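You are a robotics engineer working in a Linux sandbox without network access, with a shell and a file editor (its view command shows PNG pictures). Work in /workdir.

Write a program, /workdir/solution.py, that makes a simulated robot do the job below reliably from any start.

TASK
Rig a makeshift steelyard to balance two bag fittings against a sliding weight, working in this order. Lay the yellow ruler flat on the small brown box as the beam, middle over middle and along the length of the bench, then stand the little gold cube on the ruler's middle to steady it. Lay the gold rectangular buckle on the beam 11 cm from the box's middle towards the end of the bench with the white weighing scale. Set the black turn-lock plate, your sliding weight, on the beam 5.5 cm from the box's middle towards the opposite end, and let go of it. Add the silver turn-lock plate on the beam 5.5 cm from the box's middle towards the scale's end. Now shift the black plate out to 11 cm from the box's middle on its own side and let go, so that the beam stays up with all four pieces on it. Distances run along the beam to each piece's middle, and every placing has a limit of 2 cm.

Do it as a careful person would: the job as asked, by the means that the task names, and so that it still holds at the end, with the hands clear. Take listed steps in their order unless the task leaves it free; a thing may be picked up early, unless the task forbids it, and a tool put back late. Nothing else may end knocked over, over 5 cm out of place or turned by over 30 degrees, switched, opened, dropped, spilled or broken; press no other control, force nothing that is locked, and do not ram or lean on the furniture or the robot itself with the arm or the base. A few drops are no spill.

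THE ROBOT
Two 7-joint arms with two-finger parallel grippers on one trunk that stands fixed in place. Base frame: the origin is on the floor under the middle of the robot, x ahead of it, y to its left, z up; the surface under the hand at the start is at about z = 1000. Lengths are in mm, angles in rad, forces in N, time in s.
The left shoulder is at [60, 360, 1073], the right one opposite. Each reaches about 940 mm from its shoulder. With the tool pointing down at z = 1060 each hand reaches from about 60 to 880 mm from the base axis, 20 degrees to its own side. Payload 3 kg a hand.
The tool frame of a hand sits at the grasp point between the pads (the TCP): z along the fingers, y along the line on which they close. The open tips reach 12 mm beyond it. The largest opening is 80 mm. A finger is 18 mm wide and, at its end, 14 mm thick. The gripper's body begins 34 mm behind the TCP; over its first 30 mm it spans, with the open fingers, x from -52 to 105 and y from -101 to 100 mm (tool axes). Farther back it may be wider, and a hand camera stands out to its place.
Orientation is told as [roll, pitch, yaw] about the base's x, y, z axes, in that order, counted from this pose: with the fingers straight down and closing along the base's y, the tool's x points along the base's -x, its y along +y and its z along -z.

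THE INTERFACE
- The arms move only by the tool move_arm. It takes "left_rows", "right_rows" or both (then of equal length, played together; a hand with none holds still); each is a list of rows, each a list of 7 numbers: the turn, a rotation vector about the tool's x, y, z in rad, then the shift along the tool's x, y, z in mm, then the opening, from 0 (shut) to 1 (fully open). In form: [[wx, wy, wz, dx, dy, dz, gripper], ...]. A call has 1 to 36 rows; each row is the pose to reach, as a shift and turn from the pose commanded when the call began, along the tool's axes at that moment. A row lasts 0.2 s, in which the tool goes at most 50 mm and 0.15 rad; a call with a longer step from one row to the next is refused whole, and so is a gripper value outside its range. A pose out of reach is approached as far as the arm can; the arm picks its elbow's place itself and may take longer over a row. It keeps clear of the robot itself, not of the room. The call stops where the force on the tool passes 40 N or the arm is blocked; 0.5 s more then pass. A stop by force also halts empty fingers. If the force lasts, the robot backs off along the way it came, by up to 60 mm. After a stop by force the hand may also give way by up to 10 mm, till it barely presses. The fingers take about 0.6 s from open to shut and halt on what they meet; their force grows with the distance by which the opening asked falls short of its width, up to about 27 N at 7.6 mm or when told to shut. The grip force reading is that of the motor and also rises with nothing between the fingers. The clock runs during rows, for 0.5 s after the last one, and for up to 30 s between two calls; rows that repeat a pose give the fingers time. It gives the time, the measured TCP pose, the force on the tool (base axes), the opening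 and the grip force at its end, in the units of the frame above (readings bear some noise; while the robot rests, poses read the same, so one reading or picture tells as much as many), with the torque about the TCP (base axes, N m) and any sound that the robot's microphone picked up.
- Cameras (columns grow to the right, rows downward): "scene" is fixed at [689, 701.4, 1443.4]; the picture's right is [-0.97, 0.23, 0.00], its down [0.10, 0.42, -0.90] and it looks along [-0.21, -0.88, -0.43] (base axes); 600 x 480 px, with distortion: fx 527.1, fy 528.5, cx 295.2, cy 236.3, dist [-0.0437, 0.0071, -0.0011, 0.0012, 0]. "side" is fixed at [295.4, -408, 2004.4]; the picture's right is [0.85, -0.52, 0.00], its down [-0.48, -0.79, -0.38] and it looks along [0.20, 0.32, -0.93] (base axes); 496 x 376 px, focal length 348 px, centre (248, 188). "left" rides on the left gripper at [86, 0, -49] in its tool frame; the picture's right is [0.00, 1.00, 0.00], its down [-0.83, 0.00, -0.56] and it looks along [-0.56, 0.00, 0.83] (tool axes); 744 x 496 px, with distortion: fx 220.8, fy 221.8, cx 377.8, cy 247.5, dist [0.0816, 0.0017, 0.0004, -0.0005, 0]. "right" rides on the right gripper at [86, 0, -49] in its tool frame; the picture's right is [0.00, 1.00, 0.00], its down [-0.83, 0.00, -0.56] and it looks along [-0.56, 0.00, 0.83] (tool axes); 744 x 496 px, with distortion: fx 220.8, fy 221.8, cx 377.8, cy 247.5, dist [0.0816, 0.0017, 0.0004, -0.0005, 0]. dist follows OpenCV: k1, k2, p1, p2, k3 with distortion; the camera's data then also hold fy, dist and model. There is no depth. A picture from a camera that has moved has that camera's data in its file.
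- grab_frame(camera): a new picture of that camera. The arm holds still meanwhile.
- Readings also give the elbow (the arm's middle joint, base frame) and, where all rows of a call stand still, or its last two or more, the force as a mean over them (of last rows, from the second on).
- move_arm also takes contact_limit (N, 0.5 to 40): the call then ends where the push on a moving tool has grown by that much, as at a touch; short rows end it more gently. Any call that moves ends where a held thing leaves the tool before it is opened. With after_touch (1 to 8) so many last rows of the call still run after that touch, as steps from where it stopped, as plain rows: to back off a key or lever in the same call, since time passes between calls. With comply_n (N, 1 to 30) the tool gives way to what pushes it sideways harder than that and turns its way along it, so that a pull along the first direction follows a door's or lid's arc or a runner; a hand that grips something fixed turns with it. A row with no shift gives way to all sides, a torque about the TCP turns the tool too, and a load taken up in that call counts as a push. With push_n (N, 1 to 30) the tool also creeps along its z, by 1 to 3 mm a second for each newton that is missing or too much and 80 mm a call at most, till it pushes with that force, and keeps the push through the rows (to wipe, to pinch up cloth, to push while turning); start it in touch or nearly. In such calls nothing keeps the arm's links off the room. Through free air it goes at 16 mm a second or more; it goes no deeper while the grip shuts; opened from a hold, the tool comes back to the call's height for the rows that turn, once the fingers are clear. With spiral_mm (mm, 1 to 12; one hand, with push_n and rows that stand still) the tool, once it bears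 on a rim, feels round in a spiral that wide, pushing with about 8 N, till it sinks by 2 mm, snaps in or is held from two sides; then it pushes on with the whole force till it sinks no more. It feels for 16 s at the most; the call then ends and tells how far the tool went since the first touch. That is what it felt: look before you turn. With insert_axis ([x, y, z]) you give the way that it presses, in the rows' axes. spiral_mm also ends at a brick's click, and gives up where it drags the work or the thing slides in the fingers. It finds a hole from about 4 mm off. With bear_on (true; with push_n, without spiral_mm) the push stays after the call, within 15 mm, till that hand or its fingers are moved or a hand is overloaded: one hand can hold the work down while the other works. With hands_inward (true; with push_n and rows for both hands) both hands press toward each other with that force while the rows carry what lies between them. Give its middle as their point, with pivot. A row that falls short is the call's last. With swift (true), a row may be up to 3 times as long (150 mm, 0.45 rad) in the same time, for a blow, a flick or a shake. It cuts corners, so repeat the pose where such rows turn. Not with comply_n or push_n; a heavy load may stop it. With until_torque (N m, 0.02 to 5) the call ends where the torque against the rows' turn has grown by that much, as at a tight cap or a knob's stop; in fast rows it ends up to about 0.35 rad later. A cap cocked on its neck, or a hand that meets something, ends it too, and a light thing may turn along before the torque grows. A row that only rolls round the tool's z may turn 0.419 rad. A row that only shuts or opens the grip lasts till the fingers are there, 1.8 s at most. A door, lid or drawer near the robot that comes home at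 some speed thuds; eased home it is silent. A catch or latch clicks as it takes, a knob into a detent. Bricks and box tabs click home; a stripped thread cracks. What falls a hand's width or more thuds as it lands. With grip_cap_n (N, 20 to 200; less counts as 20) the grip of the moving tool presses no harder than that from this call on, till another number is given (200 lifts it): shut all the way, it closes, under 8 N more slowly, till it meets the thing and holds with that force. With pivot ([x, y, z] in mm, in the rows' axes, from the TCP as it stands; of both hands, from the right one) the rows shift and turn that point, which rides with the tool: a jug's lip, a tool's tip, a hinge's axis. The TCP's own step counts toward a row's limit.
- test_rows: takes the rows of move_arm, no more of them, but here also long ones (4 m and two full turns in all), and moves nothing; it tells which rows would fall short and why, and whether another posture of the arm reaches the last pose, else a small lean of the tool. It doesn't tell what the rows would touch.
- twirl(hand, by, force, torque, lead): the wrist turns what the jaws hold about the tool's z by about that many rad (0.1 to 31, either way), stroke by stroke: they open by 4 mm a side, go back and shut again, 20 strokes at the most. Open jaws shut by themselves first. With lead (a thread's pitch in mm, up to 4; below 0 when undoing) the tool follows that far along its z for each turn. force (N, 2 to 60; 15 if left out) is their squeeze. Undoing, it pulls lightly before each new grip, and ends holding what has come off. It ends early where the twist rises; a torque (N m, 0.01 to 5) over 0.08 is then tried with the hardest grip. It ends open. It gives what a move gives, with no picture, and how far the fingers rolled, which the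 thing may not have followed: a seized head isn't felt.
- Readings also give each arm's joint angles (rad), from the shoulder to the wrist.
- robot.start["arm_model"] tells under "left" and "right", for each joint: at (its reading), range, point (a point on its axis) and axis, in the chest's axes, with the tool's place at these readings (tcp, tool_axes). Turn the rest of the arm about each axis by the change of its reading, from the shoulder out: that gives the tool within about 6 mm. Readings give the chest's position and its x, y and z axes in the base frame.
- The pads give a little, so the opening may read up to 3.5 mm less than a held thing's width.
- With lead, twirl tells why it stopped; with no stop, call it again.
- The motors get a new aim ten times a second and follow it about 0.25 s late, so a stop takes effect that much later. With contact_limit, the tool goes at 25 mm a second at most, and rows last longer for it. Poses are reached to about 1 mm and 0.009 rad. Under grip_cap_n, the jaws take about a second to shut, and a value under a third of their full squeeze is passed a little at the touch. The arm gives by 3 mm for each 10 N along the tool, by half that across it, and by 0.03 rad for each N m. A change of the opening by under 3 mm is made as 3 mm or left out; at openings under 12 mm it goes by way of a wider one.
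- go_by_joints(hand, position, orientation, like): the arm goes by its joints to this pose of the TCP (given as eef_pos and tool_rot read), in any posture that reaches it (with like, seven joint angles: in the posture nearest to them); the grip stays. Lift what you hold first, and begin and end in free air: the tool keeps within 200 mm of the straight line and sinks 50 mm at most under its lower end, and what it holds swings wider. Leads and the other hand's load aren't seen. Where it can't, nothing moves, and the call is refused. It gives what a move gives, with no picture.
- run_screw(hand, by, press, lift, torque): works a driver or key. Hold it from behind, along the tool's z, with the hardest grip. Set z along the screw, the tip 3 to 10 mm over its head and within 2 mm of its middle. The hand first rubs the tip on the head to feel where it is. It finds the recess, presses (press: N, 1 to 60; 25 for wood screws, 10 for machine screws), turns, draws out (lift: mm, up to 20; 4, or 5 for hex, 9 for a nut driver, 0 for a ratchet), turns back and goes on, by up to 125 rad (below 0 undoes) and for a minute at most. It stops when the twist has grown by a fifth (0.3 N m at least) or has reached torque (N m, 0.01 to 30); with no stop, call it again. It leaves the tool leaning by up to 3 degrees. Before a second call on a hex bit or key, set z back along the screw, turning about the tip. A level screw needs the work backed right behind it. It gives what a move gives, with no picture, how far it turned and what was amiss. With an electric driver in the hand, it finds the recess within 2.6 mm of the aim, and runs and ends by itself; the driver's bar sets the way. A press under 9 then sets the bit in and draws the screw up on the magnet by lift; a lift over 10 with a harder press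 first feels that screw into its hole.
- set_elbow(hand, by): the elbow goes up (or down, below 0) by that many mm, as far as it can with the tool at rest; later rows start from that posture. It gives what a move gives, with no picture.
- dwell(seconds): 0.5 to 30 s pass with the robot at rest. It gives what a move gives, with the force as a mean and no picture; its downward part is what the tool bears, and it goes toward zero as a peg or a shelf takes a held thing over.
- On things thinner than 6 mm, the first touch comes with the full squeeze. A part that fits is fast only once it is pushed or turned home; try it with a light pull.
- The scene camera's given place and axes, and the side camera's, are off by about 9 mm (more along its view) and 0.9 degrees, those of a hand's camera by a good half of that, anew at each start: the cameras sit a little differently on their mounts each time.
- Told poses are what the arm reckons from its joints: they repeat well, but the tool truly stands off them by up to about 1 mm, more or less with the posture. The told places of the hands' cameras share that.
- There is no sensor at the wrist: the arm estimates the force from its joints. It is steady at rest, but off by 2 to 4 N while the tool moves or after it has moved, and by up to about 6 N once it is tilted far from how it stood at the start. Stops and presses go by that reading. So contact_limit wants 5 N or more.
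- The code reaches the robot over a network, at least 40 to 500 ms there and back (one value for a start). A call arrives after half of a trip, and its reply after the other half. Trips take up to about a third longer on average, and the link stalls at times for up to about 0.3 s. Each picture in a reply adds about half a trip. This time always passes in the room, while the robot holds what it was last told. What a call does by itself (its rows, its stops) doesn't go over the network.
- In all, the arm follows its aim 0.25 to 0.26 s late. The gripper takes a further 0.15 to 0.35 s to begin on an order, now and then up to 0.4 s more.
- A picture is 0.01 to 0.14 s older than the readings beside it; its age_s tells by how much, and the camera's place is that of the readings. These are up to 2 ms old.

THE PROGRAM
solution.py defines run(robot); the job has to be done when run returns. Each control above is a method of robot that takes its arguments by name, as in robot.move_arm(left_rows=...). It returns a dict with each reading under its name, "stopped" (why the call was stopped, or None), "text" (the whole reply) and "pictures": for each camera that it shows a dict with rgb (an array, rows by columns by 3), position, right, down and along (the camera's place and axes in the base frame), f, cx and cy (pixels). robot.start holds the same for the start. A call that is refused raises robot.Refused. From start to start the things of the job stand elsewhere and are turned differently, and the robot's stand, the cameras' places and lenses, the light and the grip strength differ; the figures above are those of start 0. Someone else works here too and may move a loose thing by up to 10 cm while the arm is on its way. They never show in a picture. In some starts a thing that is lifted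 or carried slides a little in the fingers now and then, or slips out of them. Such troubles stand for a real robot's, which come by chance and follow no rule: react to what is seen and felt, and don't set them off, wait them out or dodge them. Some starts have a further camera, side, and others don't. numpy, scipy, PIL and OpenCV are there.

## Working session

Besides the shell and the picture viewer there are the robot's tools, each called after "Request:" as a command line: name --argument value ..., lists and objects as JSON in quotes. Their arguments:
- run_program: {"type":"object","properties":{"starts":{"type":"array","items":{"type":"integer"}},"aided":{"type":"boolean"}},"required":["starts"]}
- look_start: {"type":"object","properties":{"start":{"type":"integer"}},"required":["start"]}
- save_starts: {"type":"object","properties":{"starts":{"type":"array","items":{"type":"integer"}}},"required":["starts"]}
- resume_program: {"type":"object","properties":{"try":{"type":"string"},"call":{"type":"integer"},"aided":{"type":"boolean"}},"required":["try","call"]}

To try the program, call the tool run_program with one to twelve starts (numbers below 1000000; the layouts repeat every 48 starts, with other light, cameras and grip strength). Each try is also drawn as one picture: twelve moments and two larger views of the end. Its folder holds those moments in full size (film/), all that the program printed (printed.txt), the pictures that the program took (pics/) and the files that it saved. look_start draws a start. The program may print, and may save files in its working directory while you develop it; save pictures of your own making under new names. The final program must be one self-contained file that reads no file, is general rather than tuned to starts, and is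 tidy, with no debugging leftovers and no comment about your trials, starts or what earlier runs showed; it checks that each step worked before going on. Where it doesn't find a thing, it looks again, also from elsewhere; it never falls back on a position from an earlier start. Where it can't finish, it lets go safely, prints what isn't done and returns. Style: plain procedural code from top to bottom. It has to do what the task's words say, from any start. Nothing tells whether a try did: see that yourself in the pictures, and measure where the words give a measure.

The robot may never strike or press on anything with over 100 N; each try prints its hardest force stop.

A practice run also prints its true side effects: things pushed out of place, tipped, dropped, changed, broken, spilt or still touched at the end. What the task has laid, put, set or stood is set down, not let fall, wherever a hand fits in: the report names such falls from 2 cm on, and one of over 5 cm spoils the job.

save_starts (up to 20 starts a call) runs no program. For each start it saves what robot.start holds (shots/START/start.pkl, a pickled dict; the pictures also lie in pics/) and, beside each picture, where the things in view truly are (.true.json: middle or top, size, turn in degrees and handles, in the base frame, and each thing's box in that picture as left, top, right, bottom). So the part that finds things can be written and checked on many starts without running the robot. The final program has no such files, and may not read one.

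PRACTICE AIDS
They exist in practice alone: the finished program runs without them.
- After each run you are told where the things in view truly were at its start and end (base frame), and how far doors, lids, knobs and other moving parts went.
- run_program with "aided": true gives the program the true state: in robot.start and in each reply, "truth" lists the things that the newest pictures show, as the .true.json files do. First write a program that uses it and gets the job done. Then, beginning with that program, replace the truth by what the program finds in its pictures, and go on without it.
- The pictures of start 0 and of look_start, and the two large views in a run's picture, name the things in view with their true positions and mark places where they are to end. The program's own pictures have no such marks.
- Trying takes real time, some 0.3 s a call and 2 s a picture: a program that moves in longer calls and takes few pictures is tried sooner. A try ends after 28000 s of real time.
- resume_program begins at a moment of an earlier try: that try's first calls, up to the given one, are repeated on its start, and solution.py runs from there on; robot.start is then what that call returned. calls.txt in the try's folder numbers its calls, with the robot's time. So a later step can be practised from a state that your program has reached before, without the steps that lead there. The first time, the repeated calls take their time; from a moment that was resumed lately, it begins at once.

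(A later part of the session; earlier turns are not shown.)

```bash
cd /workdir && cat dev/p2_vision.py
```

```text
# ---------------------------------------------------------------- seeing

def view_of(picture, origin, axes):
    """A picture freed of its lens's distortion, with the place and axes of its camera."""
    lens = np.array([[picture["f"], 0, picture["cx"]], [0, picture.get("fy", picture["f"]), picture["cy"]], [0, 0, 1]])
    rows, columns = picture["rgb"].shape[:2]
    source = cv2.initUndistortRectifyMap(lens, np.array(picture.get("dist", [0.0] * 5)), None, lens,
                                         (columns, rows), cv2.CV_32FC2)[0]
    rgb = cv2.remap(picture["rgb"], source, None, cv2.INTER_CUBIC, borderMode=cv2.BORDER_REPLICATE)
    inside = cv2.inRange(source, (3, 3), (columns - 4, rows - 4)) > 0
    return {"rgb": rgb.astype(np.float32), "lens": lens, "origin": origin, "axes": axes,
            "depth": np.where(inside, 5000, 0).astype(np.float32), "edges": {}}


def at_points(view, image, points):
    """An image's values where some points show in a view, and the points' depths."""
    spots = (points - view["origin"]) @ view["axes"] @ view["lens"].T
    depth = np.maximum(spots[..., 2], 1)
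    column, row = (np.clip(spots[..., i] / depth, 0, image.shape[1 - i] - 1).round().astype(int) for i in (0, 1))
    return image[row, column], depth


def in_sight(view, points):
    nearest, depth = at_points(view, view["depth"], points)
    return nearest > depth - 2


def with_solids(view, solids):
    """The view, knowing how far it sees past some solids, each an origin, axes and blocks."""
    rows, columns = view["depth"].shape
    column, row = np.meshgrid(np.arange(0.5, columns, 2), np.arange(0.5, rows, 2))
    rays = np.tensordot(view["axes"] @ np.linalg.inv(view["lens"]), [column, row, np.ones_like(row)], 1)
    depth = np.full(row.shape, 5000, np.float32)
    for origin, axes, blocks in solids:
        eye, local = (view["origin"] - origin) @ axes, np.tensordot(axes.T, rays, 1).astype(np.float32) + 1e-9
        for low, high in blocks:
            one, other = (np.float32(corner - eye)[:, None, None] / local for corner in (low, high))
            enter, leave = np.minimum(one, other).max(0), np.maximum(one, other).min(0)
            depth = np.where((enter > 0) & (enter < leave), np.minimum(depth, enter), depth)
    depth = cv2.resize(depth, (columns, rows), interpolation=cv2.INTER_NEAREST)
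    return dict(view, depth=np.minimum(view["depth"], depth))


def colours_of(view):
    """Each pixel's yellowness and redness."""
    red, green, blue = np.log(cv2.GaussianBlur(view["rgb"], (0, 0), 1) + 8).transpose(2, 0, 1)
    return np.dstack([2 * green - red - blue, red - green])


def cast_of(view):
    """A camera's colour cast, going by the hand's own white fingers."""
    grey, fingers = view["rgb"].mean(2), (view["depth"] > 0) & (view["depth"] < 100)
    return np.median(colours_of(view)[fingers & (grey >= np.percentile(grey[fingers], 70))], 0)


def tinted(view, name):
    """The pixels that may show a thing. Gold may also glare."""
    glaring = (view["rgb"][..., 0] > 240) & (name in ("cube", "buckle"))
    return np.uint8((cv2.inRange(view["colours"], *TINT[name]) > 0) | glaring)


def edge_field(view, blur):
    """Each pixel's edge as a vector of twice its angle, about 1 long on the ridge of a clear edge."""
    if blur not in view["edges"]:
        smooth = cv2.GaussianBlur(view["rgb"], (0, 0), blur)
        dx, dy = (cv2.Sobel(smooth, -1, *order, scale=blur / 8) for order in ((1, 0), (0, 1)))
        xx, yy, xy = (cv2.transform(a * b, np.ones((1, 3))) for a, b in ((dx, dx), (dy, dy), (dx, dy)))
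        reach = 2 * int(blur + 1) + 1
        ridge = cv2.dilate(xx + yy, np.ones((reach, reach), np.uint8)) + 20
        view["edges"][blur] = np.dstack([(yy - xx) / ridge, -2 * xy / ridge])
    return view["edges"][blur]


def edge_model(blocks, count):
    """Points along the edges of some blocks, and for each edge its direction, the normals of the two
    faces that meet there, its weight, and whether it also shows as a crease between those faces."""
    edges = []
    for (low, high), axis, *sides in itertools.product(np.array(blocks, float), range(3), (-1, 1), (-1, 1)):
        size = high - low
        along, one, other = np.roll(np.eye(3), -axis, 0) * np.c_[[1, *sides]]
        parts = (np.arange(count)[:, None] + 0.5) / count - 0.5
        if size[axis] > 7:
            edges.append((low + size * (0.5 + parts * along + (one + other) / 2), along, one, other,
                          min(size[axis], 60), size.min() > 20))
    return [np.array(column, np.float32) for column in zip(*edges)]


def edge_match(view, model, trials, blur):
    """How well a model's edges lie on the picture's at each trial place, and the share of them in sight."""
    points, ways, one, other, weights, creases = model
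    turns = axes_of(trials)
    eye = np.einsum("nij,ni->nj", turns, view["origin"] - trials[:, :3]).astype(np.float32)
    first, second = (eye @ normals.T > (points[:, 0] * normals).sum(1) for normals in (one, other))
    weights = weights * ((first ^ second) | (first & second & (creases > 0)))
    lens = (view["lens"] @ view["axes"].T @ turns).astype(np.float32)
    spot = lens @ points.reshape(-1, 3).T - lens @ eye[:, :, None]
    depth = np.maximum(spot[:, 2], 3)
    u, v = spot[:, 0] / depth, spot[:, 1] / depth
    seen = (cv2.remap(view["depth"], u, v, cv2.INTER_NEAREST) > depth - 2).reshape(-1, *points.shape[:2])
    field = cv2.remap(edge_field(view, blur), u, v, cv2.INTER_LINEAR).reshape(*seen.shape, 2)
    field = (seen[:, :, None].astype(np.float32) @ field)[:, :, 0]
    way, middle = lens @ ways.T, slice(points.shape[1] // 2, None, points.shape[1])
    du, dv = (way[:, i] * spot[:, 2, middle] - spot[:, i, middle] * way[:, 2] for i in (0, 1))
    agreement = (field[..., 0] * (du * du - dv * dv) + field[..., 1] * 2 * du * dv) / (du * du + dv * dv + 1e-6)
    share = seen.mean(2)
    support = np.sqrt(np.maximum(agreement, 0) / points.shape[1] * share)
    share = (weights * share).sum(1) / weights.sum(1)
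    return ((weights * support).sum(1) / weights.sum(1) / (0.7 * share + 0.3)) ** 2, share


NUDGES = np.vstack([np.zeros(6), np.random.RandomState(0).uniform(-1, 1, (100, 6)),
                    np.kron(np.linspace(-2.5, 2.5, 12)[:, None], np.eye(6))])


def refine(view, model, place, spread, blurs):
    """Nudge a place, by less and less, till the model fits best. Gives the place, fit and share in sight."""
    for blur in blurs:
        nudges = NUDGES * spread
        trials = place + np.c_[nudges[:, :3] @ turn_z(place[3]).T, nudges[:, 3:]]
        fit, seen = edge_match(view, model, trials, blur)
        best = np.argmax(fit)
        place, spread = trials[best], np.multiply(spread, 0.65)
    return place, fit[best], seen[best]


def calibrate(picture, tool_origin, tool_turn):
    """Where a hand's camera truly sits in the tool's frame, going by the open pads, and how well they fit."""
    origin = (picture["position"] - tool_origin) @ tool_turn
    axes = tool_turn.T @ np.array([picture[key] for key in ("right", "down", "along")]).T
    view, model = view_of(dict(picture, rgb=np.minimum(picture["rgb"], 100)), origin, axes), edge_model(PADS, 12)
    rough = refine(view, model, np.zeros(6), [12, 12, 12, 0, 0, 0], (6, 6, 3, 3))[0]
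    pads, fit, _ = refine(view, model, rough, [3, 3, 3, 0.02, 0, 0], (3, 2, 2, 1, 1, 1, 1))
    return fit, (origin - pads[:3]) @ axes_of(pads), axes_of(pads).T @ axes


def rests_of(name, fallen):
    """How a thing may lie, as its height over the bench, its pitch and its roll."""
    top = SIZE["box"][2]
    if name == "box":
        return [(0, 0, 0)]
    if name == "ruler":
        slopes = np.radians([3, 6, 10, 14, 18, 23, 28] if fallen else [])
        return [(0, 0, 0), (top, 0, 0)] + [(SIZE[name][0] / 2 * np.sin(slope), slope, 0) for slope in slopes]
    return [(0, 0, 0), (top, 0, 0), (top + SIZE["ruler"][2], 0, 0)]


def is_borne(name, points):
    """Whether there is a known surface under each of some points."""
    borne = on_map("top", points) & (points[:, 2] < state["bench"] + 30)
    for other in {"box", "ruler"} & places.keys() - {name}:
        above = points[:, 2] - places[other][2] - SIZE[other][2]
        borne |= (distance_to(points, places[other], SIZE[other]) < 6) & (np.abs(above) < 2)
    if name in PIECES and "ruler" in places:
        borne &= distance_to(points + [0, 0, 1.5], places["ruler"], SIZE["ruler"]) > 0
    return borne


def trial_places(view, name, near, radius, step, fallen):
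    """The places around a point, in every turn, at which the picture has a thing's colour."""
    length, width, height = SIZE[name]
    ticks = np.arange(-radius, radius + 1, step)
    around = np.stack(np.meshgrid(ticks, ticks, [0]), -1).reshape(-1, 3)
    around = around[np.linalg.norm(around, axis=1) <= radius]
    coloured = cv2.blur(tinted(view, name).astype(np.float32), (9, 9)) > 0.1
    trials = []
    for level, pitch, roll in rests_of(name, fallen):
        points = around + [near[0], near[1], state["bench"] + level]
        points = points[at_points(view, coloured & (view["depth"] > 0), points + [0, 0, height / 2])[0]]
        points = points[on_map("top", points) if pitch or roll else is_borne(name, points)]
        period = 2 * np.pi if pitch or roll else QUARTER if length == width else np.pi
        for yaw in np.linspace(0, period, int(period * length / 2 / step) + 2)[1:]:
            trials.append(np.c_[points, np.tile([yaw, pitch, roll], (len(points), 1))])
    return np.vstack(trials)


def on_faces(view, image, name, place):
    """An image's values on those parts of a thing that nothing else hides."""
    points = skin(shape_of(name) + [[1, 1, 0], [-1, -1, 0]], SIZE[name][1] / 10) @ axes_of(place).T + place[:3]
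    return at_points(view, image, points[in_sight(view, points)])[0]


def past_others(view, name):
    return with_solids(view, [(place[:3], axes_of(place), shape_of(other) + [[-2, -2, 0], [2, 2, 0]])
                              for other, place in places.items() if other != name])


def sightings(view, name, near, radius, fallen=False):
    """Where a thing shows in a view, within a radius of a point, as (fit, place), the best first."""
    length, width, _ = SIZE[name]
    view = past_others(view, name)
    step = (2.5 if radius < 300 else 3.5) if name in PIECES else 5
    per_mm = view["lens"][0, 0] / min(np.linalg.norm(near[:3] - view["origin"]), 250)
    blur = float(np.clip(round(0.6 * step * per_mm), 2, 5))
    trials = trial_places(view, name, near, radius, step, fallen)
    rough, fine = edge_model(shape_of(name), 5), edge_model(shape_of(name), 16)
    fits = np.zeros(len(trials))
    for first in range(0, len(trials), 2000):
        fits[first:first + 2000] = edge_match(view, rough, trials[first:first + 2000], blur)[0]
    starts = [places[name]] if name in places else []
    while len(starts) < 8 and fits.max(initial=0) > 0.1:
        starts.append(trials[np.argmax(fits)])
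        fits[np.linalg.norm((trials[:, :3] - starts[-1][:3]) * [1, 1, 3], axis=1) < width / 3] = 0
    others = [place[:3] for other, place in places.items() if other != name and {name, other} <= set(PIECES)]
    found = []
    for start in starts:
        sloping = name == "ruler" and start[4] != 0
        spread = [max(step, length / 20), step, 5 * sloping, 3 * step / length, 0.04 * sloping, 0]
        place, fit, seen = refine(view, fine, start, spread, (blur, 2) * (1 + sloping) + (1.3, 0.8, 0.8, 0.8))
        fit -= 0.08 * bool(start[4] or start[5])
        if fit > LEAST_FIT and seen > 0.55 and all(np.linalg.norm(place[:3] - point) > 18 for point in others):
            tint = on_faces(view, tinted(view, name), name, place)
            if tint.sum() > 0.15 * len(tint):
                found.append((fit, place))
    return best_first(found)


def best_first(entries):
    return sorted(entries, key=lambda entry: -entry[0])


def is_missing(view, name):
    """Whether a view shows a thing's place well, and the thing is not there."""
    _, fit, seen = refine(past_others(view, name), edge_model(shape_of(name), 16), places[name],
                          [2, 2, 0, 0.01, 0, 0], (3, 2, 1.3, 0.8))
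    return seen > 0.55 and fit < 0.2


def marking(view, name, normal):
    """How strongly a face of a thing is printed or lettered; 0 where the view does not show it well."""
    size, place = np.array(SIZE[name]), places[name]
    ticks = [np.arange(-half, half + 0.1, 0.5) for half in (size / 2 - 3) * np.equal(normal, 0)]
    face = np.stack(np.meshgrid(*ticks), -1).squeeze() + np.add(normal, [0, 0, 1]) * size / 2
    points = face @ axes_of(place).T + place[:3]
    eye = view["origin"] - points.mean((0, 1))
    clear = cv2.erode(np.uint8(in_sight(past_others(view, name), points)), np.ones((15, 15)))[4:-4, 4:-4] > 0
    if eye @ axes_of(place) @ normal < 0.4 * np.linalg.norm(eye) or clear.mean() < 0.5:
        return 0
    shade = np.log(at_points(view, cv2.GaussianBlur(view["rgb"].sum(2), (0, 0), 0.7), points)[0] + 24)
    return (cv2.GaussianBlur(shade, (0, 0), 1) - cv2.GaussianBlur(shade, (0, 0), 3))[4:-4, 4:-4][clear].std()


def tell_plates_apart(views):
    """Swap the two plates' names if the one taken for black has the lighter shadows."""
    shades = []
    for name in PLATES:
        greys = [on_faces(past_others(view, name), view["rgb"].mean(2), name, places[name]) for view in views]
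        shades.append(np.median([np.percentile(grey, 10) for grey in greys if len(grey) > 300] or [128]))
    if shades[0] > shades[1]:
        places["black plate"], places["silver plate"] = places["silver plate"], places["black plate"]


def map_cells():
    x, y = np.meshgrid(np.arange(MAP_SHAPE[0]), np.arange(MAP_SHAPE[1]), indexing="ij")
    return np.dstack([MAP_CORNER + MAP_STEP * np.dstack([x, y]), np.full(MAP_SHAPE, state["bench"])])


def on_map(kind, points):
    cells = np.clip((points[:, :2] - MAP_CORNER) / MAP_STEP, 0, np.subtract(MAP_SHAPE, 1)).round().astype(int)
    return state[kind][cells[:, 0], cells[:, 1]] > 0


def seen_in(views, name):
    """The cells of the map at which any of some views shows a colour."""
    cells = map_cells()
    return np.uint8(np.any([at_points(view, tinted(view, name), cells)[0] & in_sight(view, cells) for view in views], 0))


def map_bench(views):
    """Note where the bench's top is, where it is bare, and how its front edge runs."""
    count, labels = cv2.connectedComponents(cv2.morphologyEx(seen_in(views, "bench"), cv2.MORPH_OPEN, np.ones((5, 5))))
    if count < 2:
        raise Stuck("the bench was not found")
    bare = np.uint8(labels == 1 + np.argmax(np.bincount(labels.ravel())[1:]))
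    state["bare"] = cv2.morphologyEx(bare, cv2.MORPH_CLOSE, np.ones((5, 5)))
    top = cv2.fillConvexPoly(bare.copy(), cv2.convexHull(cv2.findNonZero(bare)), 1)
    state["top"] = cv2.dilate(top, np.ones((7, 7)))
    columns = np.flatnonzero(top.sum(0) > 0.5 * top.sum(0).max())
    edge = map_cells()[top.argmax(0)[columns], columns, :2]
    dx, dy, *state["front"] = cv2.fitLine(np.float32(edge), cv2.DIST_L1, 0, 0.01, 0.001).ravel()
    state["along"] = float(nearest_angle(np.arctan2(dy, dx), QUARTER, np.pi))


def map_ends(views):
    """Wall off what stands at the bench's two ends, and note at which of them the white scale is."""
    turn = turn_z(state["along"])
    front = np.r_[state["front"], state["bench"]]
    front += turn[:, 0] * ((places["box"][:3] - front) @ turn[:, 0])
    along, across, _ = ((map_cells() - front) @ turn).transpose(2, 0, 1)
    outlines = cv2.findContours(state["bare"], cv2.RETR_EXTERNAL, cv2.CHAIN_APPROX_SIMPLE)[0]
    taken = ((cv2.drawContours(state["bare"].copy(), outlines, -1, 1, cv2.FILLED) == 0)
             & np.any([in_sight(view, map_cells()) for view in views], 0)
             & (np.abs(along) > 220) & (-370 < across) & (across < -120))
    taken = cv2.morphologyEx(np.uint8(taken), cv2.MORPH_OPEN, cv2.getStructuringElement(cv2.MORPH_ELLIPSE, (17, 17))) > 0
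    white, whiteness = seen_in(views, "scale"), {}
    for side in (1, -1):
        distance = (side * along)[taken & (side * along > 0)].min(initial=1000)
        wall = np.r_[front + turn @ [side * (distance + 200), -250, 0], state["along"], 0, 0]
        state["ends"].append((wall, (400, 500, 195)))
        state["top"][side * along > distance] = 0
        whiteness[side] = white[taken & (side * along > 0) & (side * along < distance + 150)].sum()
    state["scale side"] = max(whiteness, key=whiteness.get)
    state["whiteness"] = whiteness
```

```bash
cd /workdir && cat dev/p3_plan.py dev/p4_move.py
```

```text
# ---------------------------------------------------------------- planning

def bearing(hand, pose):
    x, y, _ = pose[:3] - SHOULDER[hand]
    return np.arctan2(y, x)


def wrist_of(hand, pose):
    """The wrist's middle when the arm reaches out straight to a pose, and the way it points."""
    along = tool_axes(pose)[:, 2]
    out = pose[:3] - WRIST_BACK * along - SHOULDER[hand]
    out = out - along * (out @ along)
    out /= np.linalg.norm(out)
    return pose[:3] - WRIST_BACK * along - WRIST_OFFSET * out, out


def spare_reach(hand, pose):
    return ARM_LENGTH - np.linalg.norm(wrist_of(hand, pose)[0] - SHOULDER[hand])


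def within_reach(hand, pose):
    """The pose, drawn in towards the shoulder if it is too far out."""
    for _ in range(3):
        pose = shifted(pose, -max(0, LEAST_SPARE - spare_reach(hand, pose)) * heading(bearing(hand, pose)))
    return pose


def within_wrist_range(hand, pose):
    """The pose with its yaw counted as the last joint can take it, or None."""
    x, y, _ = wrist_of(hand, pose)[1] @ tool_axes(pose)
    joint = nearest_angle(-OUTWARD[hand] * np.arctan2(y, -x), np.mean(LAST_JOINT))
    if not LAST_JOINT[0] < joint < LAST_JOINT[1]:
        return None
    return np.r_[pose[:3], nearest_angle(pose[3], bearing(hand, pose) + OUTWARD[hand] * joint), pose[4]]


def is_raised(place):
    return place[2] > state["bench"] + 30


def obstacles(scene, *left_out):
    return [(place, SIZE[name]) for name, place in scene.items() if name not in left_out] + state["ends"]


def clearance(hand, pose, fingers, blocks):
    """The least gap between the hand or forearm and the blocks or the bench."""
    axes = tool_axes(pose)
    body, fingers = HAND_SKIN @ axes.T + pose[:3], fingers @ axes.T + pose[:3]
    wrist = wrist_of(hand, pose)[0]
    forearm = wrist + np.linspace(0, 0.4, 8)[:, None] * (SHOULDER[hand] + [0, 0, 160] - wrist)
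    gaps = [body[:, 2].min() - state["bench"]]
    for place, size in blocks:
        top = place[2] + size[2]
        if forearm[:, 2].min() < top + ARM_RADIUS + 15:
            gaps.append(distance_to(forearm, place, size).min() - ARM_RADIUS)
        if distance_to(pose[:3], place, size) < 220:
            near = np.vstack([body[body[:, 2] < top + 15], fingers[fingers[:, 2] < top - 1]])
            gaps.append(distance_to(near, place, size).min(initial=np.inf))
    return min(gaps)


def grips_of(name):
    """Every way to hold a thing, the plainest first."""
    length, _, height = SIZE[name]
    grips = []
    for turns, width, lift, most_lean, offsets, cost in GRIPS[name]:
        opening = min((width or length + 12) + 18, FULL_OPENING)
        fingers = skin(finger_blocks(opening))
        for hand, turn, flip, lean, offset in itertools.product(
                HANDS, turns, (0, 180), range(-most_lean, most_lean + 1, 5), offsets):
            tilt = np.radians(lean)
            grips.append({"name": name, "hand": hand, "turn": np.radians(turn + flip), "lean": tilt,
                          "offset": offset, "width": width, "opening": opening, "fingers": fingers,
                          "lift": lift, "depth": height - lift,
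                          "height": lift + TIP * np.cos(tilt) + FINGER_HALF_WIDTH * abs(np.sin(tilt)),
                          "cost": cost + abs(lean) * (1 if lift else 3) + 120 * abs(offset) / length})
    return sorted(grips, key=lambda grip: grip["cost"])


def pose_for(grip, place):
    point = place[:3] + axes_of(place) @ (grip["offset"] * heading(grip["turn"]) + [0, 0, grip["height"]])
    lean = grip["lean"] + place[4] * np.cos(grip["turn"])
    return within_wrist_range(grip["hand"], np.r_[point, place[3] + grip["turn"], lean])


def way_out(grip, pose):
    """The poses from a grip back along the fingers to where the hand waits and looks."""
    back = 36 if pose[2] > state["bench"] + 60 else 60
    return [pose] + [within_reach(grip["hand"], backed_off(pose, by)) for by in range(12, back + 1, 12)]


def way_up(grip, pose):
    """The same for a loaded hand. An upright one keeps its load low."""
    return way_out(grip, pose)[:3 if abs(pose[4]) < 0.1 else None]


def grip_cost(grip, place, blocks, least_gap=4):
    """What it costs to bring a grip to a place and away again; infinite where it can't be done."""
    hand, pose = grip["hand"], pose_for(grip, place)
    if pose is None:
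        return np.inf
    spare = min(spare_reach(hand, pose), spare_reach(hand, backed_off(pose, grip["depth"] + 4)))
    if spare < least_gap:
        return np.inf
    way = way_out(grip, pose)
    way += [within_reach(hand, shifted(way[-1], [0, 0, up]))
            for up in np.arange(15, state["bench"] + 110 - way[-1][2], 15)]
    gap = np.inf
    for step in way:
        gap = min(gap, clearance(hand, step, grip["fingers"], blocks))
        if gap < least_gap:
            return np.inf
    return (2 * max(0, 12 - gap) + 0.4 * max(0, 20 - spare) + 0.01 * (400 - OUTWARD[hand] * place[1])
            + 2 * abs(pose[3] - bearing(hand, pose)))


def goal_places(name, distance, scene):
    """The places, alike but for their turn, at which a thing is to end; each with a cost."""
    box, along = scene["box"], state["along"]
    if name == "ruler":
        return [(np.r_[box[:2], box[2] + SIZE["box"][2], along + flip, 0, 0], 0) for flip in (0, np.pi)]
    beam = scene["ruler"]
    direction = nearest_angle(beam[3], along, np.pi)
    point = beam[:3] + heading(direction) * (state["scale side"] * distance + (box[:3] - beam[:3]) @ heading(direction))
    return [(np.r_[point[:2], beam[2] + SIZE["ruler"][2], direction + k * QUARTER, 0, 0], 8 * (k % 2))
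            for k in range(4)]


def cheapest(options):
    return min(options, key=lambda option: option[0], default=(np.inf, None, None))


def best_carry(name, grips, goals, scene):
    """The cheapest way to carry a thing to one of its goals, as (cost, grip, goal)."""
    blocks = obstacles(scene, name)
    best = (np.inf, None, None)
    for grip in grips:
        cost = grip["cost"]
        if grip["width"] and cost < best[0]:
            cost += grip_cost(grip, scene[name], blocks)
            if cost < best[0]:
                best = cheapest([best] + [(cost + extra + grip_cost(grip, goal, blocks), grip, goal)
                                          for goal, extra in goals])
    return best


def good_grips(grips, targets, blocks):
    """Those grips that work at one of some places and cost little more than the best, with their cost."""
    found, least = [], np.inf
    for grip in grips:
        if grip["cost"] < least + 20:
            cost = grip["cost"] + min(extra + grip_cost(grip, place, blocks) for place, extra in targets)
            least = min(least, cost)
            found.append((cost, grip))
    return sorted((entry for entry in found if entry[0] < least + 20), key=lambda entry: entry[0])


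def cheapest_at(place, priced_grips, blocks):
    best = (np.inf, None, None)
    for cost, grip in priced_grips:
        if cost < best[0]:
            best = cheapest([best, (cost + grip_cost(grip, place, blocks), grip, place)])
    return best


def clear_spots(name, scene):
    """Bare places on the bench, away from the beam and the other things, each with a cost."""
    box, others = scene["box"], obstacles(scene, name)
    beam = np.r_[box[:3], state["along"], 0, 0]
    outline = skin([block_of(name)], 15) @ turn_z(state["along"]).T
    spots = []
    for along, across in itertools.product(range(-390, 391, 30), range(-180, 181, 30)):
        spot = shifted(beam, turn_z(state["along"]) @ [along, across, 0])
        room = min(distance_to(outline + spot[:3], place, size).min() for place, size in others)
        beam_room = np.inf if name == "ruler" else distance_to(spot[:3], beam, SIZE["ruler"])
        if room > 22 and beam_room > 90 and on_map("bare", outline + spot[:3]).all():
            spots.append((0.02 * np.linalg.norm(spot[:2] - scene[name][:2])
                          + 0.2 * max(0, 60 - room) + 0.05 * max(0, 160 - beam_room), spot))
    return sorted(spots, key=lambda entry: entry[0])


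def best_detour(name, goals, scene, later):
    """The cheapest carry to a clear spot from which a thing can go on to its goal later."""
    now_blocks, later_blocks, grips = obstacles(scene, name), obstacles(later, name), grips_of(name)
    first = good_grips(grips, [(scene[name], 0)], now_blocks)
    second = good_grips([grip for grip in grips if grip["width"]], goals, later_blocks)
    best = (np.inf, None, None)
    for extra, spot in clear_spots(name, scene) if first and second else ():
        if first[0][0] + second[0][0] + extra + 12 > best[0]:
            break
        turned = [spot + [0, 0, 0, k * QUARTER, 0, 0] for k in (range(4) if name == "cube" else (0, 2))]
        cost, grip, place = cheapest(cheapest_at(place, first, now_blocks) for place in turned)
        if cost + second[0][0] + extra < best[0]:
            onward = min(cheapest_at(place, second, later_blocks)[0] for place in turned)
            best = cheapest([best, (cost + onward + extra, grip, place)])
    return best


def plan_carry(name, distance, beam_laid):
    """The next carry for a thing, as (grip, goal, whether that is only a stop on the bench)."""
    later = dict(places)
    if name != "ruler" and not beam_laid:
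        later["ruler"] = goal_places("ruler", 0, places)[0][0]
    goals = goal_places(name, distance, later)
    cost, grip, goal = best_carry(name, grips_of(name), goals, later)
    in_the_way = name != "ruler" and not beam_laid and (
        is_raised(places[name]) or distance_to(places[name][:3], places["ruler"], SIZE["ruler"]) < 20)
    if cost > 35 or in_the_way:
        detour = best_detour(name, goals, places, later)
        if detour[0] + 5 < cost or in_the_way:
            return detour[1], detour[2], True
    return grip, goal, False


def plan_roll():
    """A carry that tips the cube so far that it settles with its front face up, as (grip, goal)."""
    grips = [grip for grip in grips_of("cube") if abs(np.sin(grip["turn"])) < 0.1 and not grip["offset"]]
    tipped = np.array([0, 0, SIZE["cube"][0] / 2 * np.sin(ROLL), 0, -ROLL, 0])
    goals = [(spot + tipped + [0, 0, 0, k * QUARTER, 0, 0], extra)
             for extra, spot in clear_spots("cube", places)[:30:3] for k in range(4)]
    _, grip, goal = best_carry("cube", grips, goals, places)
    if not grip:
        _, grip, goal = best_detour("cube", goal_places("cube", 0, places), places, places)
    return grip, goal


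def plan_hand_over():
    """A carry that passes the ruler to the other hand, and so turns it over, as (grip, goal)."""
    grips, blocks = grips_of("ruler"), obstacles(places, "ruler")
    _, giver, _ = cheapest_at(places["ruler"], [(grip["cost"], grip) for grip in grips], blocks)
    takers = [(grip["cost"], grip) for grip in grips if giver and grip["hand"] != giver["hand"]
              and not grip["lean"] and abs(grip["offset"] - giver["offset"]) == 40]
    for goal in [goal_places("ruler", 0, places)[0][0]] + [spot for _, spot in clear_spots("ruler", places)]:
        _, taker, _ = cheapest_at(goal, takers, blocks)
        if taker:
            return dict(giver, taker=taker), goal
    return None, None


# ---------------------------------------------------------------- moving

def reading(hand, what):
    return np.array(state["reply"][f"{hand}_{what}"], float)


def measured_pose(hand):
    point, (x, y, z) = reading(hand, "eef_pos"), measured_axes(hand).T
    rough_yaw = bearing(hand, point) + OUTWARD[hand] * reading(hand, "joint angles")[6]
    return np.r_[point, nearest_angle(np.arctan2(-y[0], y[1]), rough_yaw), np.arctan2(x[2], -z[2])]


def measured_axes(hand):
    return Rotation.from_euler("xyz", reading(hand, "tool_rot")).as_matrix() @ np.diag([-1.0, 1, -1])


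def move_through(hand, poses, **options):
    """One call of the arm, a row for each pose. Tells whether it ran to its end."""
    aim, axes = state["aim"][hand], state["axes"][hand]
    rows = [[*Rotation.from_matrix(axes.T @ tool_axes(pose)).as_rotvec(), *((pose[:3] - aim[:3]) @ axes),
             state["opening"][hand] / FULL_OPENING] for pose in poses]
    state["reply"] = robot.move_arm(**{f"{hand}_rows": np.array(rows).tolist()}, **options)
    state["aim"][hand], state["axes"][hand] = poses[-1], tool_axes(poses[-1])
    return not state["reply"]["stopped"]


def is_at_aim(hand, within):
    miss = measured_pose(hand) - state["aim"][hand]
    return np.linalg.norm(miss[:3]) < within and np.abs(miss[3:]).max() < within / 100


def follow(hand, way, step, **options):
    """Take the tool through some poses, so many mm a row. Tells whether it came to the last."""
    poses = [state["aim"][hand]]
    for end in way:
        start = poses[-1]
        count = max(1, np.linalg.norm(end[:3] - start[:3]) / step, np.abs(end[3:] - start[3:]).sum() / 0.12)
        poses += list(np.linspace(start, end, int(np.ceil(count)) + 1)[1:])
    for first in range(1, len(poses), 30):
        part = poses[first:first + 30]
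        going = move_through(hand, part, **options)
        for _ in range(2):
            if going and not is_at_aim(hand, 2):
                going = move_through(hand, part[-1:] * 3, **options)
        if not going or not is_at_aim(hand, 4):
            if not going or not is_at_aim(hand, 30):
                state["aim"][hand], state["axes"][hand] = measured_pose(hand), measured_axes(hand)
            return False
    return True


def set_fingers(hand, opening):
    state["opening"][hand] = opening
    follow(hand, [state["aim"][hand]] * 2, 1)


def feel_along(hand, way, step):
    """Follow a way gently, and give up where the tool twice meets something at one spot."""
    for _ in range(4):
        before = state["aim"][hand]
        ahead = np.argmin([np.linalg.norm(pose[:3] - before[:3]) for pose in way])
        if follow(hand, way[min(ahead + 1, len(way) - 1):], step, contact_limit=6):
            return True
        if np.linalg.norm(state["aim"][hand][:3] - before[:3]) < 1.5 or has_slipped():
            break
    return False


def has_slipped():
    return "left the tool" in (state["reply"]["stopped"] or "")


def safe_height(pose, held=None):
    """The height at which the hand, and what it holds, passes over the bench and all on it."""
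    points = np.vstack([OPEN_HAND_SKIN, held["skin"]] if held else [OPEN_HAND_SKIN]) @ tool_axes(pose).T
    height = state["bench"] + (30 if held else 100) - points[:, 2].min()
    for place, size in obstacles(places, held and held["name"]):
        top = place[2] + size[2] + size[0] / 2 * abs(np.sin(place[4]))
        level = (points + pose[:3]) * [1, 1, 0] + [0, 0, place[2]]
        over = points[distance_to(level, place * [1, 1, 1, 1, 0, 0], size) < 15, 2]
        height = max(height, top + 10 - over.min(initial=np.inf))
    return height


def travel(hand, goal, held=None, via=None):
    """Go to a pose over everything in the way; low with a load, well up without one."""
    start = state["aim"][hand]
    corners = np.array([start, goal] if via is None else [start, np.r_[via[:2], goal[2:]], goal])
    legs = np.maximum(np.linalg.norm(np.diff(corners[:, :2], axis=0), axis=1) / 24,
                      np.abs(np.diff(corners[:, 3:], axis=0)).sum(1) / 0.11)
    if legs.sum() < 0.5:
        return follow(hand, [goal], 20)
    way = np.vstack([start] + [np.linspace(a, b, int(leg) + 2)[1:] for a, b, leg in zip(corners, corners[1:], legs)])
    if held:
        way[:, 2] = min(start[2], goal[2])
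    needed = np.array([max(safe_height(pose, held), safe_height(within_reach(hand, shifted(pose, [0, 0, 60])), held))
                       for pose in way])
    apart = np.abs(np.subtract.outer(np.arange(len(way)), np.arange(len(way))))
    way[:, 2] = np.maximum(way[:, 2], (needed - 20 * np.maximum(apart - 1, 0)).max(1))
    return follow(hand, [within_reach(hand, pose) for pose in way] + [goal], 32 if held else 45)


def lookout(hand, number):
    return np.multiply(LOOKOUTS[number], [1, OUTWARD[hand], 1, 1, 1])


def park(hand):
    state["opening"][hand] = FULL_OPENING
    for _ in range(2):
        if np.abs(state["aim"][hand] - lookout(hand, 0)).max() > 0.1:
            travel(hand, lookout(hand, 0))


def bring(hand, pose, opening=FULL_OPENING):
    """Take an empty hand to a pose, with the other one out of the way."""
    park(HANDS[hand == "left"])
    state["opening"][hand], state["hand"] = opening, hand
    return travel(hand, pose)
```

```bash
cd /workdir && cat dev/p5_job.py
```

```text
# ---------------------------------------------------------------- looking

def look(hand):
    """A view from a hand's camera. Open fingers also tell how that camera sits on its mount."""
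    picture = robot.grab_frame(camera=hand)["pictures"][hand]
    origin, axes, opening = reading(hand, "eef_pos"), measured_axes(hand), float(reading(hand, "width"))
    mounts = state["mounts"][hand]
    if not mounts or opening > FULL_OPENING - 1 and len(mounts) < 4:
        mounts.append(calibrate(picture, origin, axes))
    _, offset, turn = best_first(mounts)[0]
    view = view_of(picture, origin + axes @ offset, axes @ turn)
    own_blocks = np.array(finger_blocks(opening) + [HAND_BLOCKS[0]]) + [[-1.5, -1.5, -1.5], [1.5, 1.5, -1]]
    view = with_solids(view, [(origin, axes, own_blocks)])
    if hand not in state["cast"]:
        state["cast"][hand] = cast_of(view)
    return dict(view, colours=colours_of(view) - state["cast"][hand])


def look_at(point, yaw, height):
    """A view of a point with the tool at this yaw and height over it, by a hand that gets there; or None."""
    for hand in sorted(HANDS, key=lambda hand: hand != state["hand"]):
        wanted = np.r_[point[:3] - 25 * heading(yaw) + [0, 0, height], yaw, 0]
        wanted[2] = max(wanted[2], safe_height(wanted) + 20)
        pose = within_wrist_range(hand, within_reach(hand, wanted))
        if pose is None or OUTWARD[hand] * pose[1] < -220:
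            continue
        if np.linalg.norm(pose[:3] - wanted[:3]) < 40 or OUTWARD[hand] * pose[1] >= 0:
            bring(hand, pose)
            return look(hand)
    return None


def locate(view, name, near, radius, fallen=False):
    """Note a thing's place if a view shows it near a point. Tells whether it does."""
    found = sightings(view, name, near, radius, fallen) if view else []
    if found:
        places[name] = found[0][1]
    return bool(found)


def middle_of(view):
    """The point of the bench at the middle of a view."""
    return view["origin"] + view["axes"][:, 2] * (state["bench"] - view["origin"][2]) / view["axes"][2, 2]


def find(name, near):
    """Look for a thing from one side after another, first around a point and then all over the bench."""
    front = state["along"] - QUARTER
    around = [(near[:2], turn, 200) for turn in (0, 1.3, -1.3, 2.4, -2.4)]
    all_over = [((x, y), 0, 230) for y in (-450, -150, 150, 400) for x in (500, 750)]
    for point, turn, height in around + all_over:
        point = np.r_[point, state["bench"]]
        if locate(look_at(point, front + turn, height), name, point, 280, True):
            rough = places[name]
            side = nearest_angle(rough[3] + QUARTER, front, np.pi) if name == "ruler" else front + turn
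            if locate(look_at(rough, side, 150 if name == "ruler" else 120), name, rough, 130, True):
                return
    raise Stuck(f"the {name} was not found")


def survey():
    """Map the bench, and find the box, the ruler and the four pieces."""
    views = []
    for hand, number in itertools.product(HANDS, range(len(LOOKOUTS))):
        bring(hand, lookout(hand, number))
        views.append(look(hand))
    map_bench(views)
    for name in SIZE:
        found = best_first((fit - np.linalg.norm(place[:3] - view["origin"]) / 1500, place)
                           for view in views for fit, place in sightings(view, name, middle_of(view), 330))
        if found:
            places[name] = found[0][1]
        else:
            find(name, places.get("box", middle_of(views[-1])))
        if name == "box":
            map_ends(views)
    tell_plates_apart(views)


def stays_put(hand, name, slack):
    """Look at a thing from where the hand is, and note its place. Tells whether it has not been moved."""
    view, before = look(hand), places[name]
    if not locate(view, name, before, 130):
        return None if not is_missing(view, name) else False
    moved = places[name] - before
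    if name == "ruler" and abs(moved[:3] @ heading(before[3])) < 20:
        # Seen along its length, the ruler's ends tell less than they did from the side.
        moved[:3] -= heading(before[3]) * (moved[:3] @ heading(before[3]))
    moved[3] = nearest_angle(moved[3], 0, QUARTER if name == "cube" else np.pi)
    places[name] = before + moved
    return np.linalg.norm(moved[:3]) < slack and abs(moved[3]) < 0.2


def is_face_up(name):
    """Whether the ruler's print or the cube's letter is on top. If not, the cube's front is where its letter is."""
    place, plain = places[name], False
    turns = (QUARTER, -QUARTER) if name == "ruler" else np.arange(4) * QUARTER
    sides = dict.fromkeys(turns, 2.5 * LEAST_MARKING)    # a side that can't be seen is likelier than a plain one
    for turn in sorted(turns, key=lambda turn: -np.sin(state["along"] - place[3] - turn)):
        view = look_at(place, place[3] + turn, 120)
        if locate(view, name, place, 30, True):
            places[name][3] = nearest_angle(places[name][3], place[3], QUARTER if name == "cube" else 2 * np.pi)
            top = marking(view, name, (0, 0, 1))
            if top > LEAST_MARKING:
                return True
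            plain = plain or top > 0
            if name == "cube":
                sides[turn] = marking(view, name, -heading(turn).round()) or sides[turn]
    if plain and name == "cube":
        places[name][3] += max(sides, key=sides.get) + np.pi
    return not plain


def inspect_beam():
    """Look at the box from the front, and note where it is and what lies on it."""
    view = look_at(shifted(places["box"], [0, 0, SIZE["box"][2]]), state["along"] - QUARTER, 85)
    expected = ["box"] + [name for name in SIZE if is_raised(places[name])]
    for name in [name for name in expected if not locate(view, name, places[name], 60)]:
        find(name, places[name])


# ---------------------------------------------------------------- carrying

def is_held(grip):
    width = reading(grip["hand"], "width")
    return not has_slipped() and (abs(width - grip["width"]) < 3 if grip["width"] else width > 3)


def close_on(grip):
    """Shut the fingers on a thing, and note what the hand then holds. Tells whether it holds it."""
    set_fingers(grip["hand"], max(0, (grip["width"] or 0) - 5))
    if is_held(grip):
        pose = np.r_[grip["offset"] * heading(grip["turn"]) + [0, 0, grip["height"]], grip["turn"], grip["lean"]]
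        state["held"] = dict(grip, skin=(skin([block_of(grip["name"])]) - pose[:3]) @ tool_axes(pose))
    return is_held(grip)


def pick_up(grip, just_seen):
    """Bring a hand to a thing and take hold of it. Tells whether the fingers closed on it."""
    name, hand = grip["name"], grip["hand"]
    if not bring(hand, way_out(grip, pose_for(grip, places[name]))[-1], grip["opening"]):
        return False
    if not (stays_put(hand, name, 15) or just_seen):
        return False
    place = places[name]
    if grip_cost(grip, place, obstacles(places, name), 2) == np.inf:
        return False
    pose, *back = way_out(grip, pose_for(grip, place))
    way = back[::-1] + [shifted(pose, [0, 0, 0 if grip["lift"] else 3])]
    down = follow(hand, way[:1], 10) and feel_along(hand, way, 5)
    if down and not grip["lift"]:
        feel_along(hand, [shifted(pose, [0, 0, -5])], 1)
        down = state["aim"][hand][2] < pose[2] + 2.5
    if down and (just_seen or stays_put(hand, name, 8) is not False):
        places[name] = place
        if close_on(dict(grip, height=grip["height"] + state["aim"][hand][2] - pose[2])):
            return True
    set_fingers(hand, grip["opening"])
    follow(hand, back, 12)
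    return False


def hand_over(taker):
    """Hold the ruler upright in front of the box, and take it from its other side with the other hand."""
    giver = state["held"]
    middle = np.array([min(places["box"][0] - 150, 520), 0, state["bench"] + 205])
    level, upright = {}, {}
    for grip, distance in ((giver, giver["height"]), (taker, TIP - 6)):
        hand = grip["hand"]
        point = middle + [0, OUTWARD[hand] * distance, -grip["offset"]]
        upright[hand] = np.r_[point, OUTWARD[hand] * QUARTER, QUARTER + grip["lean"]]
        level[hand] = np.r_[point + [0, OUTWARD[hand] * 110, 0], OUTWARD[hand] * QUARTER, grip["lean"]]
    one, other = giver["hand"], taker["hand"]
    state["opening"][other] = taker["opening"]
    if (travel(one, level[one], giver) and follow(one, [upright[one]], 20) and is_held(giver)
            and travel(other, level[other]) and follow(other, [backed_off(upright[other], 50)], 20)
            and feel_along(other, [upright[other]], 5) and close_on(taker)):
        one, other = other, one
    if not has_slipped():
        set_fingers(other, FULL_OPENING)
        if state["aim"][other][4] > 1:
            follow(other, [backed_off(upright[other], 50), level[other]], 20)
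        park(other)
        follow(one, [level[one]], 20)


def set_down(goal):
    """Carry the thing in the hand to a place and let go of it there. Tells whether that worked."""
    held = state["held"]
    name, hand = held["name"], held["hand"]
    if not is_held(held) or pose_for(held, goal) is None:
        return False
    pose, *back = way_up(held, pose_for(held, goal))
    via = None
    if is_raised(goal) and is_raised(places[name]):
        back = back[:1]
    elif is_raised(goal):
        across = heading(state["along"] + QUARTER)
        via = pose[:3] + across * (100 if (state["aim"][hand] - pose)[:3] @ across > -40 else -100)
    if not travel(hand, back[-1], held, via) or not is_held(held):
        return False
    on_box = name == "ruler" and is_raised(goal)
    places[name] = shifted(goal, back[-1][:3] - pose[:3])
    if on_box and stays_put(hand, "box", 8) is False:
        return False
    feel_along(hand, back[::-1] + [shifted(pose, [0, 0, 1.2])], 3)
    places[name] = shifted(goal, state["aim"][hand][:3] - pose[:3])
    if not is_held(held):
        return False
    if state["aim"][hand][2] > pose[2] + 8 or on_box and stays_put(hand, "box", 8) is False:
        follow(hand, back, 12)
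        return False
    set_fingers(hand, held["opening"])
    state["held"], places[name] = None, goal
    follow(hand, way_out(held, pose)[1:], 10)
    return True


def carry(grip, goal, just_seen):
    """Move a thing to a place; where that fails, put it back or find where it fell. Tells whether it was taken."""
    name = grip["name"]
    if not pick_up(grip, just_seen):
        return False
    origin = places[name]
    up = way_up(grip, state["aim"][grip["hand"]])[1:]
    follow(grip["hand"], up[:1] if is_raised(goal) and is_raised(origin) else up, 12)
    if "taker" in grip and is_held(grip):
        hand_over(grip["taker"])
    held = state["held"]
    if set_down(goal):
        if is_raised(goal):
            state["fallen"].discard(name)
        elif goal[4]:
            find(name, goal)
    elif set_down(origin * [1, 1, 1, 1, 0, 0]):
        find("box", places["box"])
    elif is_held(held):
        raise Stuck(f"the {name} could not be set down")
    else:
        near = state["aim"][held["hand"]]
        state["held"], places[name] = None, np.r_[near[:2], state["bench"], origin[3], 0, 0]
        state["fallen"].add(name)
        set_fingers(held["hand"], held["opening"])
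        follow(held["hand"], way_out(held, near)[1:], 12)
        find(name, near)
    return True


def let_go():
    """Lower what is still held until it rests on something, and open the fingers."""
    held = state["held"]
    if held:
        hand, pose = held["hand"], state["aim"][held["hand"]]
        feel_along(hand, [np.r_[pose[:2], state["bench"] + held["height"], pose[3:]]], 3)
        set_fingers(hand, held["opening"])
        follow(hand, way_out(held, state["aim"][hand])[1:], 10)


# ---------------------------------------------------------------- the job

def is_in_place(name, distance):
    goal = goal_places(name, distance, places)[0][0]
    along, across, up = (places[name][:3] - goal[:3]) @ turn_z(state["along"])
    square = name != "ruler" or abs(nearest_angle(places[name][3] - goal[3], 0, np.pi)) < 0.08
    return (abs(along) < 11 and abs(across) < 9 and abs(up) < 5 and square and not places[name][4:].any()
            and name not in state["fallen"])


def open_steps():
    """The steps still to do. The black plate's first place only counts till the silver plate is on."""
    if not is_in_place(*STEPS[0]):
        return list(STEPS)
    steps = STEPS[:3] + STEPS[4:] if is_in_place(*STEPS[4]) else STEPS
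    return [step for step in steps if not is_in_place(*step)]


def next_carry(name, distance):
    """The carry that serves a step. Before the ruler is laid, pieces that it would shut in are moved."""
    if name == "ruler":
        for piece, piece_distance in STEPS[4:0:-1]:
            grip, goal, is_stop = plan_carry(piece, piece_distance, False)
            if is_stop and grip:
                return grip, goal
    if name in state["fallen"] - {"buckle", *PLATES} and state["turnovers"] < 6 and not is_face_up(name):
        state["turnovers"] += 1
        grip, goal = plan_roll() if name == "cube" else plan_hand_over()
        if grip:
            return grip, goal
    return plan_carry(name, distance, name != "ruler")[:2]


def rig_steelyard():
    survey()
    just_seen = None
    for _ in range(30):
        steps = open_steps()
        if not steps:
            return
        grip, goal = next_carry(*steps[0])
        name = grip["name"] if grip else steps[0][0]
        if grip and carry(grip, goal, name == just_seen):
            just_seen = None
            if is_raised(places["ruler"]):
                inspect_beam()
        elif grip or name != just_seen:
            before = places[name]
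            find(name, before)
            just_seen = name if np.linalg.norm(places[name][:3] - before[:3]) < 8 else None
        else:
            raise Stuck(f"neither hand can get at the {name}")
    raise Stuck("too many carries went wrong")


def run(the_robot):
    global robot
    robot = the_robot
    places.clear()
    state.update(reply=robot.start, bench=1000.0, along=QUARTER, ends=[], held=None, fallen=set(), hand="left", turnovers=0,
                 opening=dict.fromkeys(HANDS, FULL_OPENING), mounts={hand: [] for hand in HANDS}, cast={})
    state.update(aim={hand: measured_pose(hand) for hand in HANDS}, axes={hand: measured_axes(hand) for hand in HANDS})
    try:
        rig_steelyard()
        print("Done: the beam is up with all four pieces in their places.")
    except (Stuck, robot.Refused) as reason:
        let_go()
        steps = open_steps() if len(places) == len(SIZE) else STEPS
        print(f"Not finished, as {reason}. Not done:", ", ".join(f"{name} at {distance} mm" for name, distance in steps))
    for hand in HANDS:
        park(hand)
```

```bash
cd /workdir && cat dev/p9_debug.py dev/dbg.sh; ls runs | tail -20
```

```text
# ================================================================ DEV ONLY
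import pickle, time, traceback
LOG, _T = [], {}
def _say(*a): print('%6.1f' % state['reply']['time'], *a, file=open('dbg.txt', 'a'))
def _note(r):
    m = {'ruler': 'ruler', 'small brown box': 'box', 'letter die': 'cube', 'buckle': 'buckle'}; pl = iter(PLATES)
    for t in r.get("truth") or []:
        n = m.get(t['name']) or (next(pl) if t['name'] == 'turn-lock plate' else None)
        if n: _T[n] = np.array([*t['centre'][:2], t['foot_top_z'][0], np.radians(t['yaw']), t['tilt'], t['centre'][2]])
def _p(n):
    if n not in places: return n + ' ?'
    p = places[n]; s = '%s (%d %d %d y%d' % (n, *p[:3].round(), np.degrees(p[3])) + (' p%d r%d)' % tuple(np.degrees(p[4:])) if p[4:].any() else ')')
    if n in _T:
        t = _T[n]; e = p[:3] - t[:3]; a = np.degrees(nearest_angle(p[3] - t[3], 0, QUARTER if n == 'cube' else np.pi))
        s += ' err %d %d %d a%d' % (*e.round(), round(a)) + (' TILT %d' % t[4] if t[4] > 2 else '') + (' BIG' if np.abs(e).max() > 6 or abs(a) > 8 else '')
    return s
class _Robot:
    def __init__(self, r): self.r, self.start, self.Refused = r, r.start, r.Refused
    def move_arm(self, **k):
        r = self.r.move_arm(**k); _note(r)
        if r['stopped'] and not k.get('contact_limit') or 'left the tool' in (r['stopped'] or ''): _say('   STOP', r['stopped'][:90])
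        return r
    def grab_frame(self, camera):
        r = self.r.grab_frame(camera=camera); _note(r); p = dict(r['pictures'][camera]); p['rgb'] = cv2.imencode('.png', p['rgb'])[1]
        LOG.append(dict(tag=[f.name for f in traceback.extract_stack() if f.name in ('survey', 'find', 'pick_up', 'set_down', 'inspect_beam', 'is_face_up')], hand=camera, pic=p, truth=dict(_T), places=dict(places), pose=measured_pose(camera), axes=measured_axes(camera), width=float(reading(camera, 'width')), time=state['reply']['time']))
        return r
def _wrap(fname, after, before=None):
    f = globals()[fname]
    def g(*a, **k):
        if before: before(*a, **k)
        t0 = time.time(); r = f(*a, **k); state['dt'] = time.time() - t0
        if after: after(r, *a, **k)
        return r
    globals()[fname] = g
def _g(g): return '%s %s turn %d lean %d off %d lift %d' % (g['name'], g['hand'], np.degrees(g['turn']), round(np.degrees(g['lean'])), g['offset'], g['lift'])
_wrap('sightings', lambda r, *a, **k: state.update(fit=r[0][0] if r else 0))
_wrap('survey', lambda r: _say('survey %.0fs' % state['dt'], '; '.join(map(_p, SIZE)), 'along %.1f' % np.degrees(state['along']), [round(w[1] - places['box'][1] - 200 * np.sign(w[1])) for w, _ in state['ends']], [int(w) for w in state['whiteness'].values()], [np.round([m[0] for m in ms], 2) for ms in state['mounts'].values()]))
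_wrap('locate', lambda r, v, n, *a, **k: _say('     #%d see' % (len(LOG) - 1), _p(n) if r else n + ' NONE', 'fit %.2f' % state['fit'], '%.1fs' % state['dt']))
_wrap('stays_put', lambda r, h, n, s: r or _say('   stays_put', n, r))
_wrap('find', None, lambda n, near: _say('  FIND', n, near[:3].round(), 'true', _T.get(n, np.zeros(6))[[0,1,2,4]].round().astype(int)))
_wrap('next_carry', lambda r, n, d: _say('PLAN %.0fs' % state['dt'], n, d, '->', _g(r[0]) if r[0] else None, r[1][:4].round(1) if r[0] else ''))
_wrap('pick_up', lambda r, g, j: _say('  pick', r, 'w %.1f' % reading(g['hand'], 'width'), 'h %.1f' % (state['held']['height'] - g['height']) if r else '', _p(g['name'])))
_wrap('set_down', lambda r, goal: _say('  set', r))
_wrap('set_fingers', None, lambda h, o: state['held'] and _say('   release', _p(state['held']['name']), 'ruler tilt', _T.get('ruler', [0] * 5)[4]))
_wrap('travel', lambda r, h, goal, *a, **k: r or _say('   TRAVEL SHORT', h, measured_pose(h).round(2), goal.round(2)))
_wrap('marking', lambda r, v, n, nrm: _say('     mark', n, nrm, '%.4f' % r))
_wrap('is_face_up', lambda r, n: _say('  FACE', r, _p(n)))
_wrap('hand_over', lambda r, t: _say('  HANDOVER', state['held']['hand'], _T['ruler'].round(1)))
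_run = run
def run(r):
    try: _run(_Robot(r))
    finally:
        _say('END', '; '.join(map(_p, SIZE)))
        pickle.dump(dict(log=LOG, state={k: v for k, v in state.items() if k not in ('reply', 'held')}), open('log2.pkl', 'wb'))
#!/bin/sh
# usage: dbg.sh run  -> anomalies
for d in runs/$1_start*; do echo "== $d"; grep -E "BIG|FIND|STOP|SHORT|False|NONE|FACE|HANDOVER" $d/dbg.txt | grep -v -E "see box NONE|set False|END" | sed -e 's/stopped in row [0-9]* //' -e 's/; the commanded.*//' -e 's/  */ /g' -e 's/fit 0.00.*//' | awk '/survey/{n=split($0,a,";"); s=""; for(i=1;i<=n;i++) if (a[i]~/BIG/) s=s substr(a[i],1,70); print "  survey:", substr(s,1,200); next} /left the tool/{sl=1; print $1,"SLIP"; next} /SHORT/&&sl{next} {if ($0~/FIND/) sl=0; print substr($0,1,130)}'; done
009_start19
009_start20
009_start21
009_start22
009_start23
010_start6
011_start13
012_start6
013_start11
013_start18
013_start24
013_start25
013_start26
013_start27
013_start28
013_start29
013_start30
013_start31
013_start32
013_start33
```

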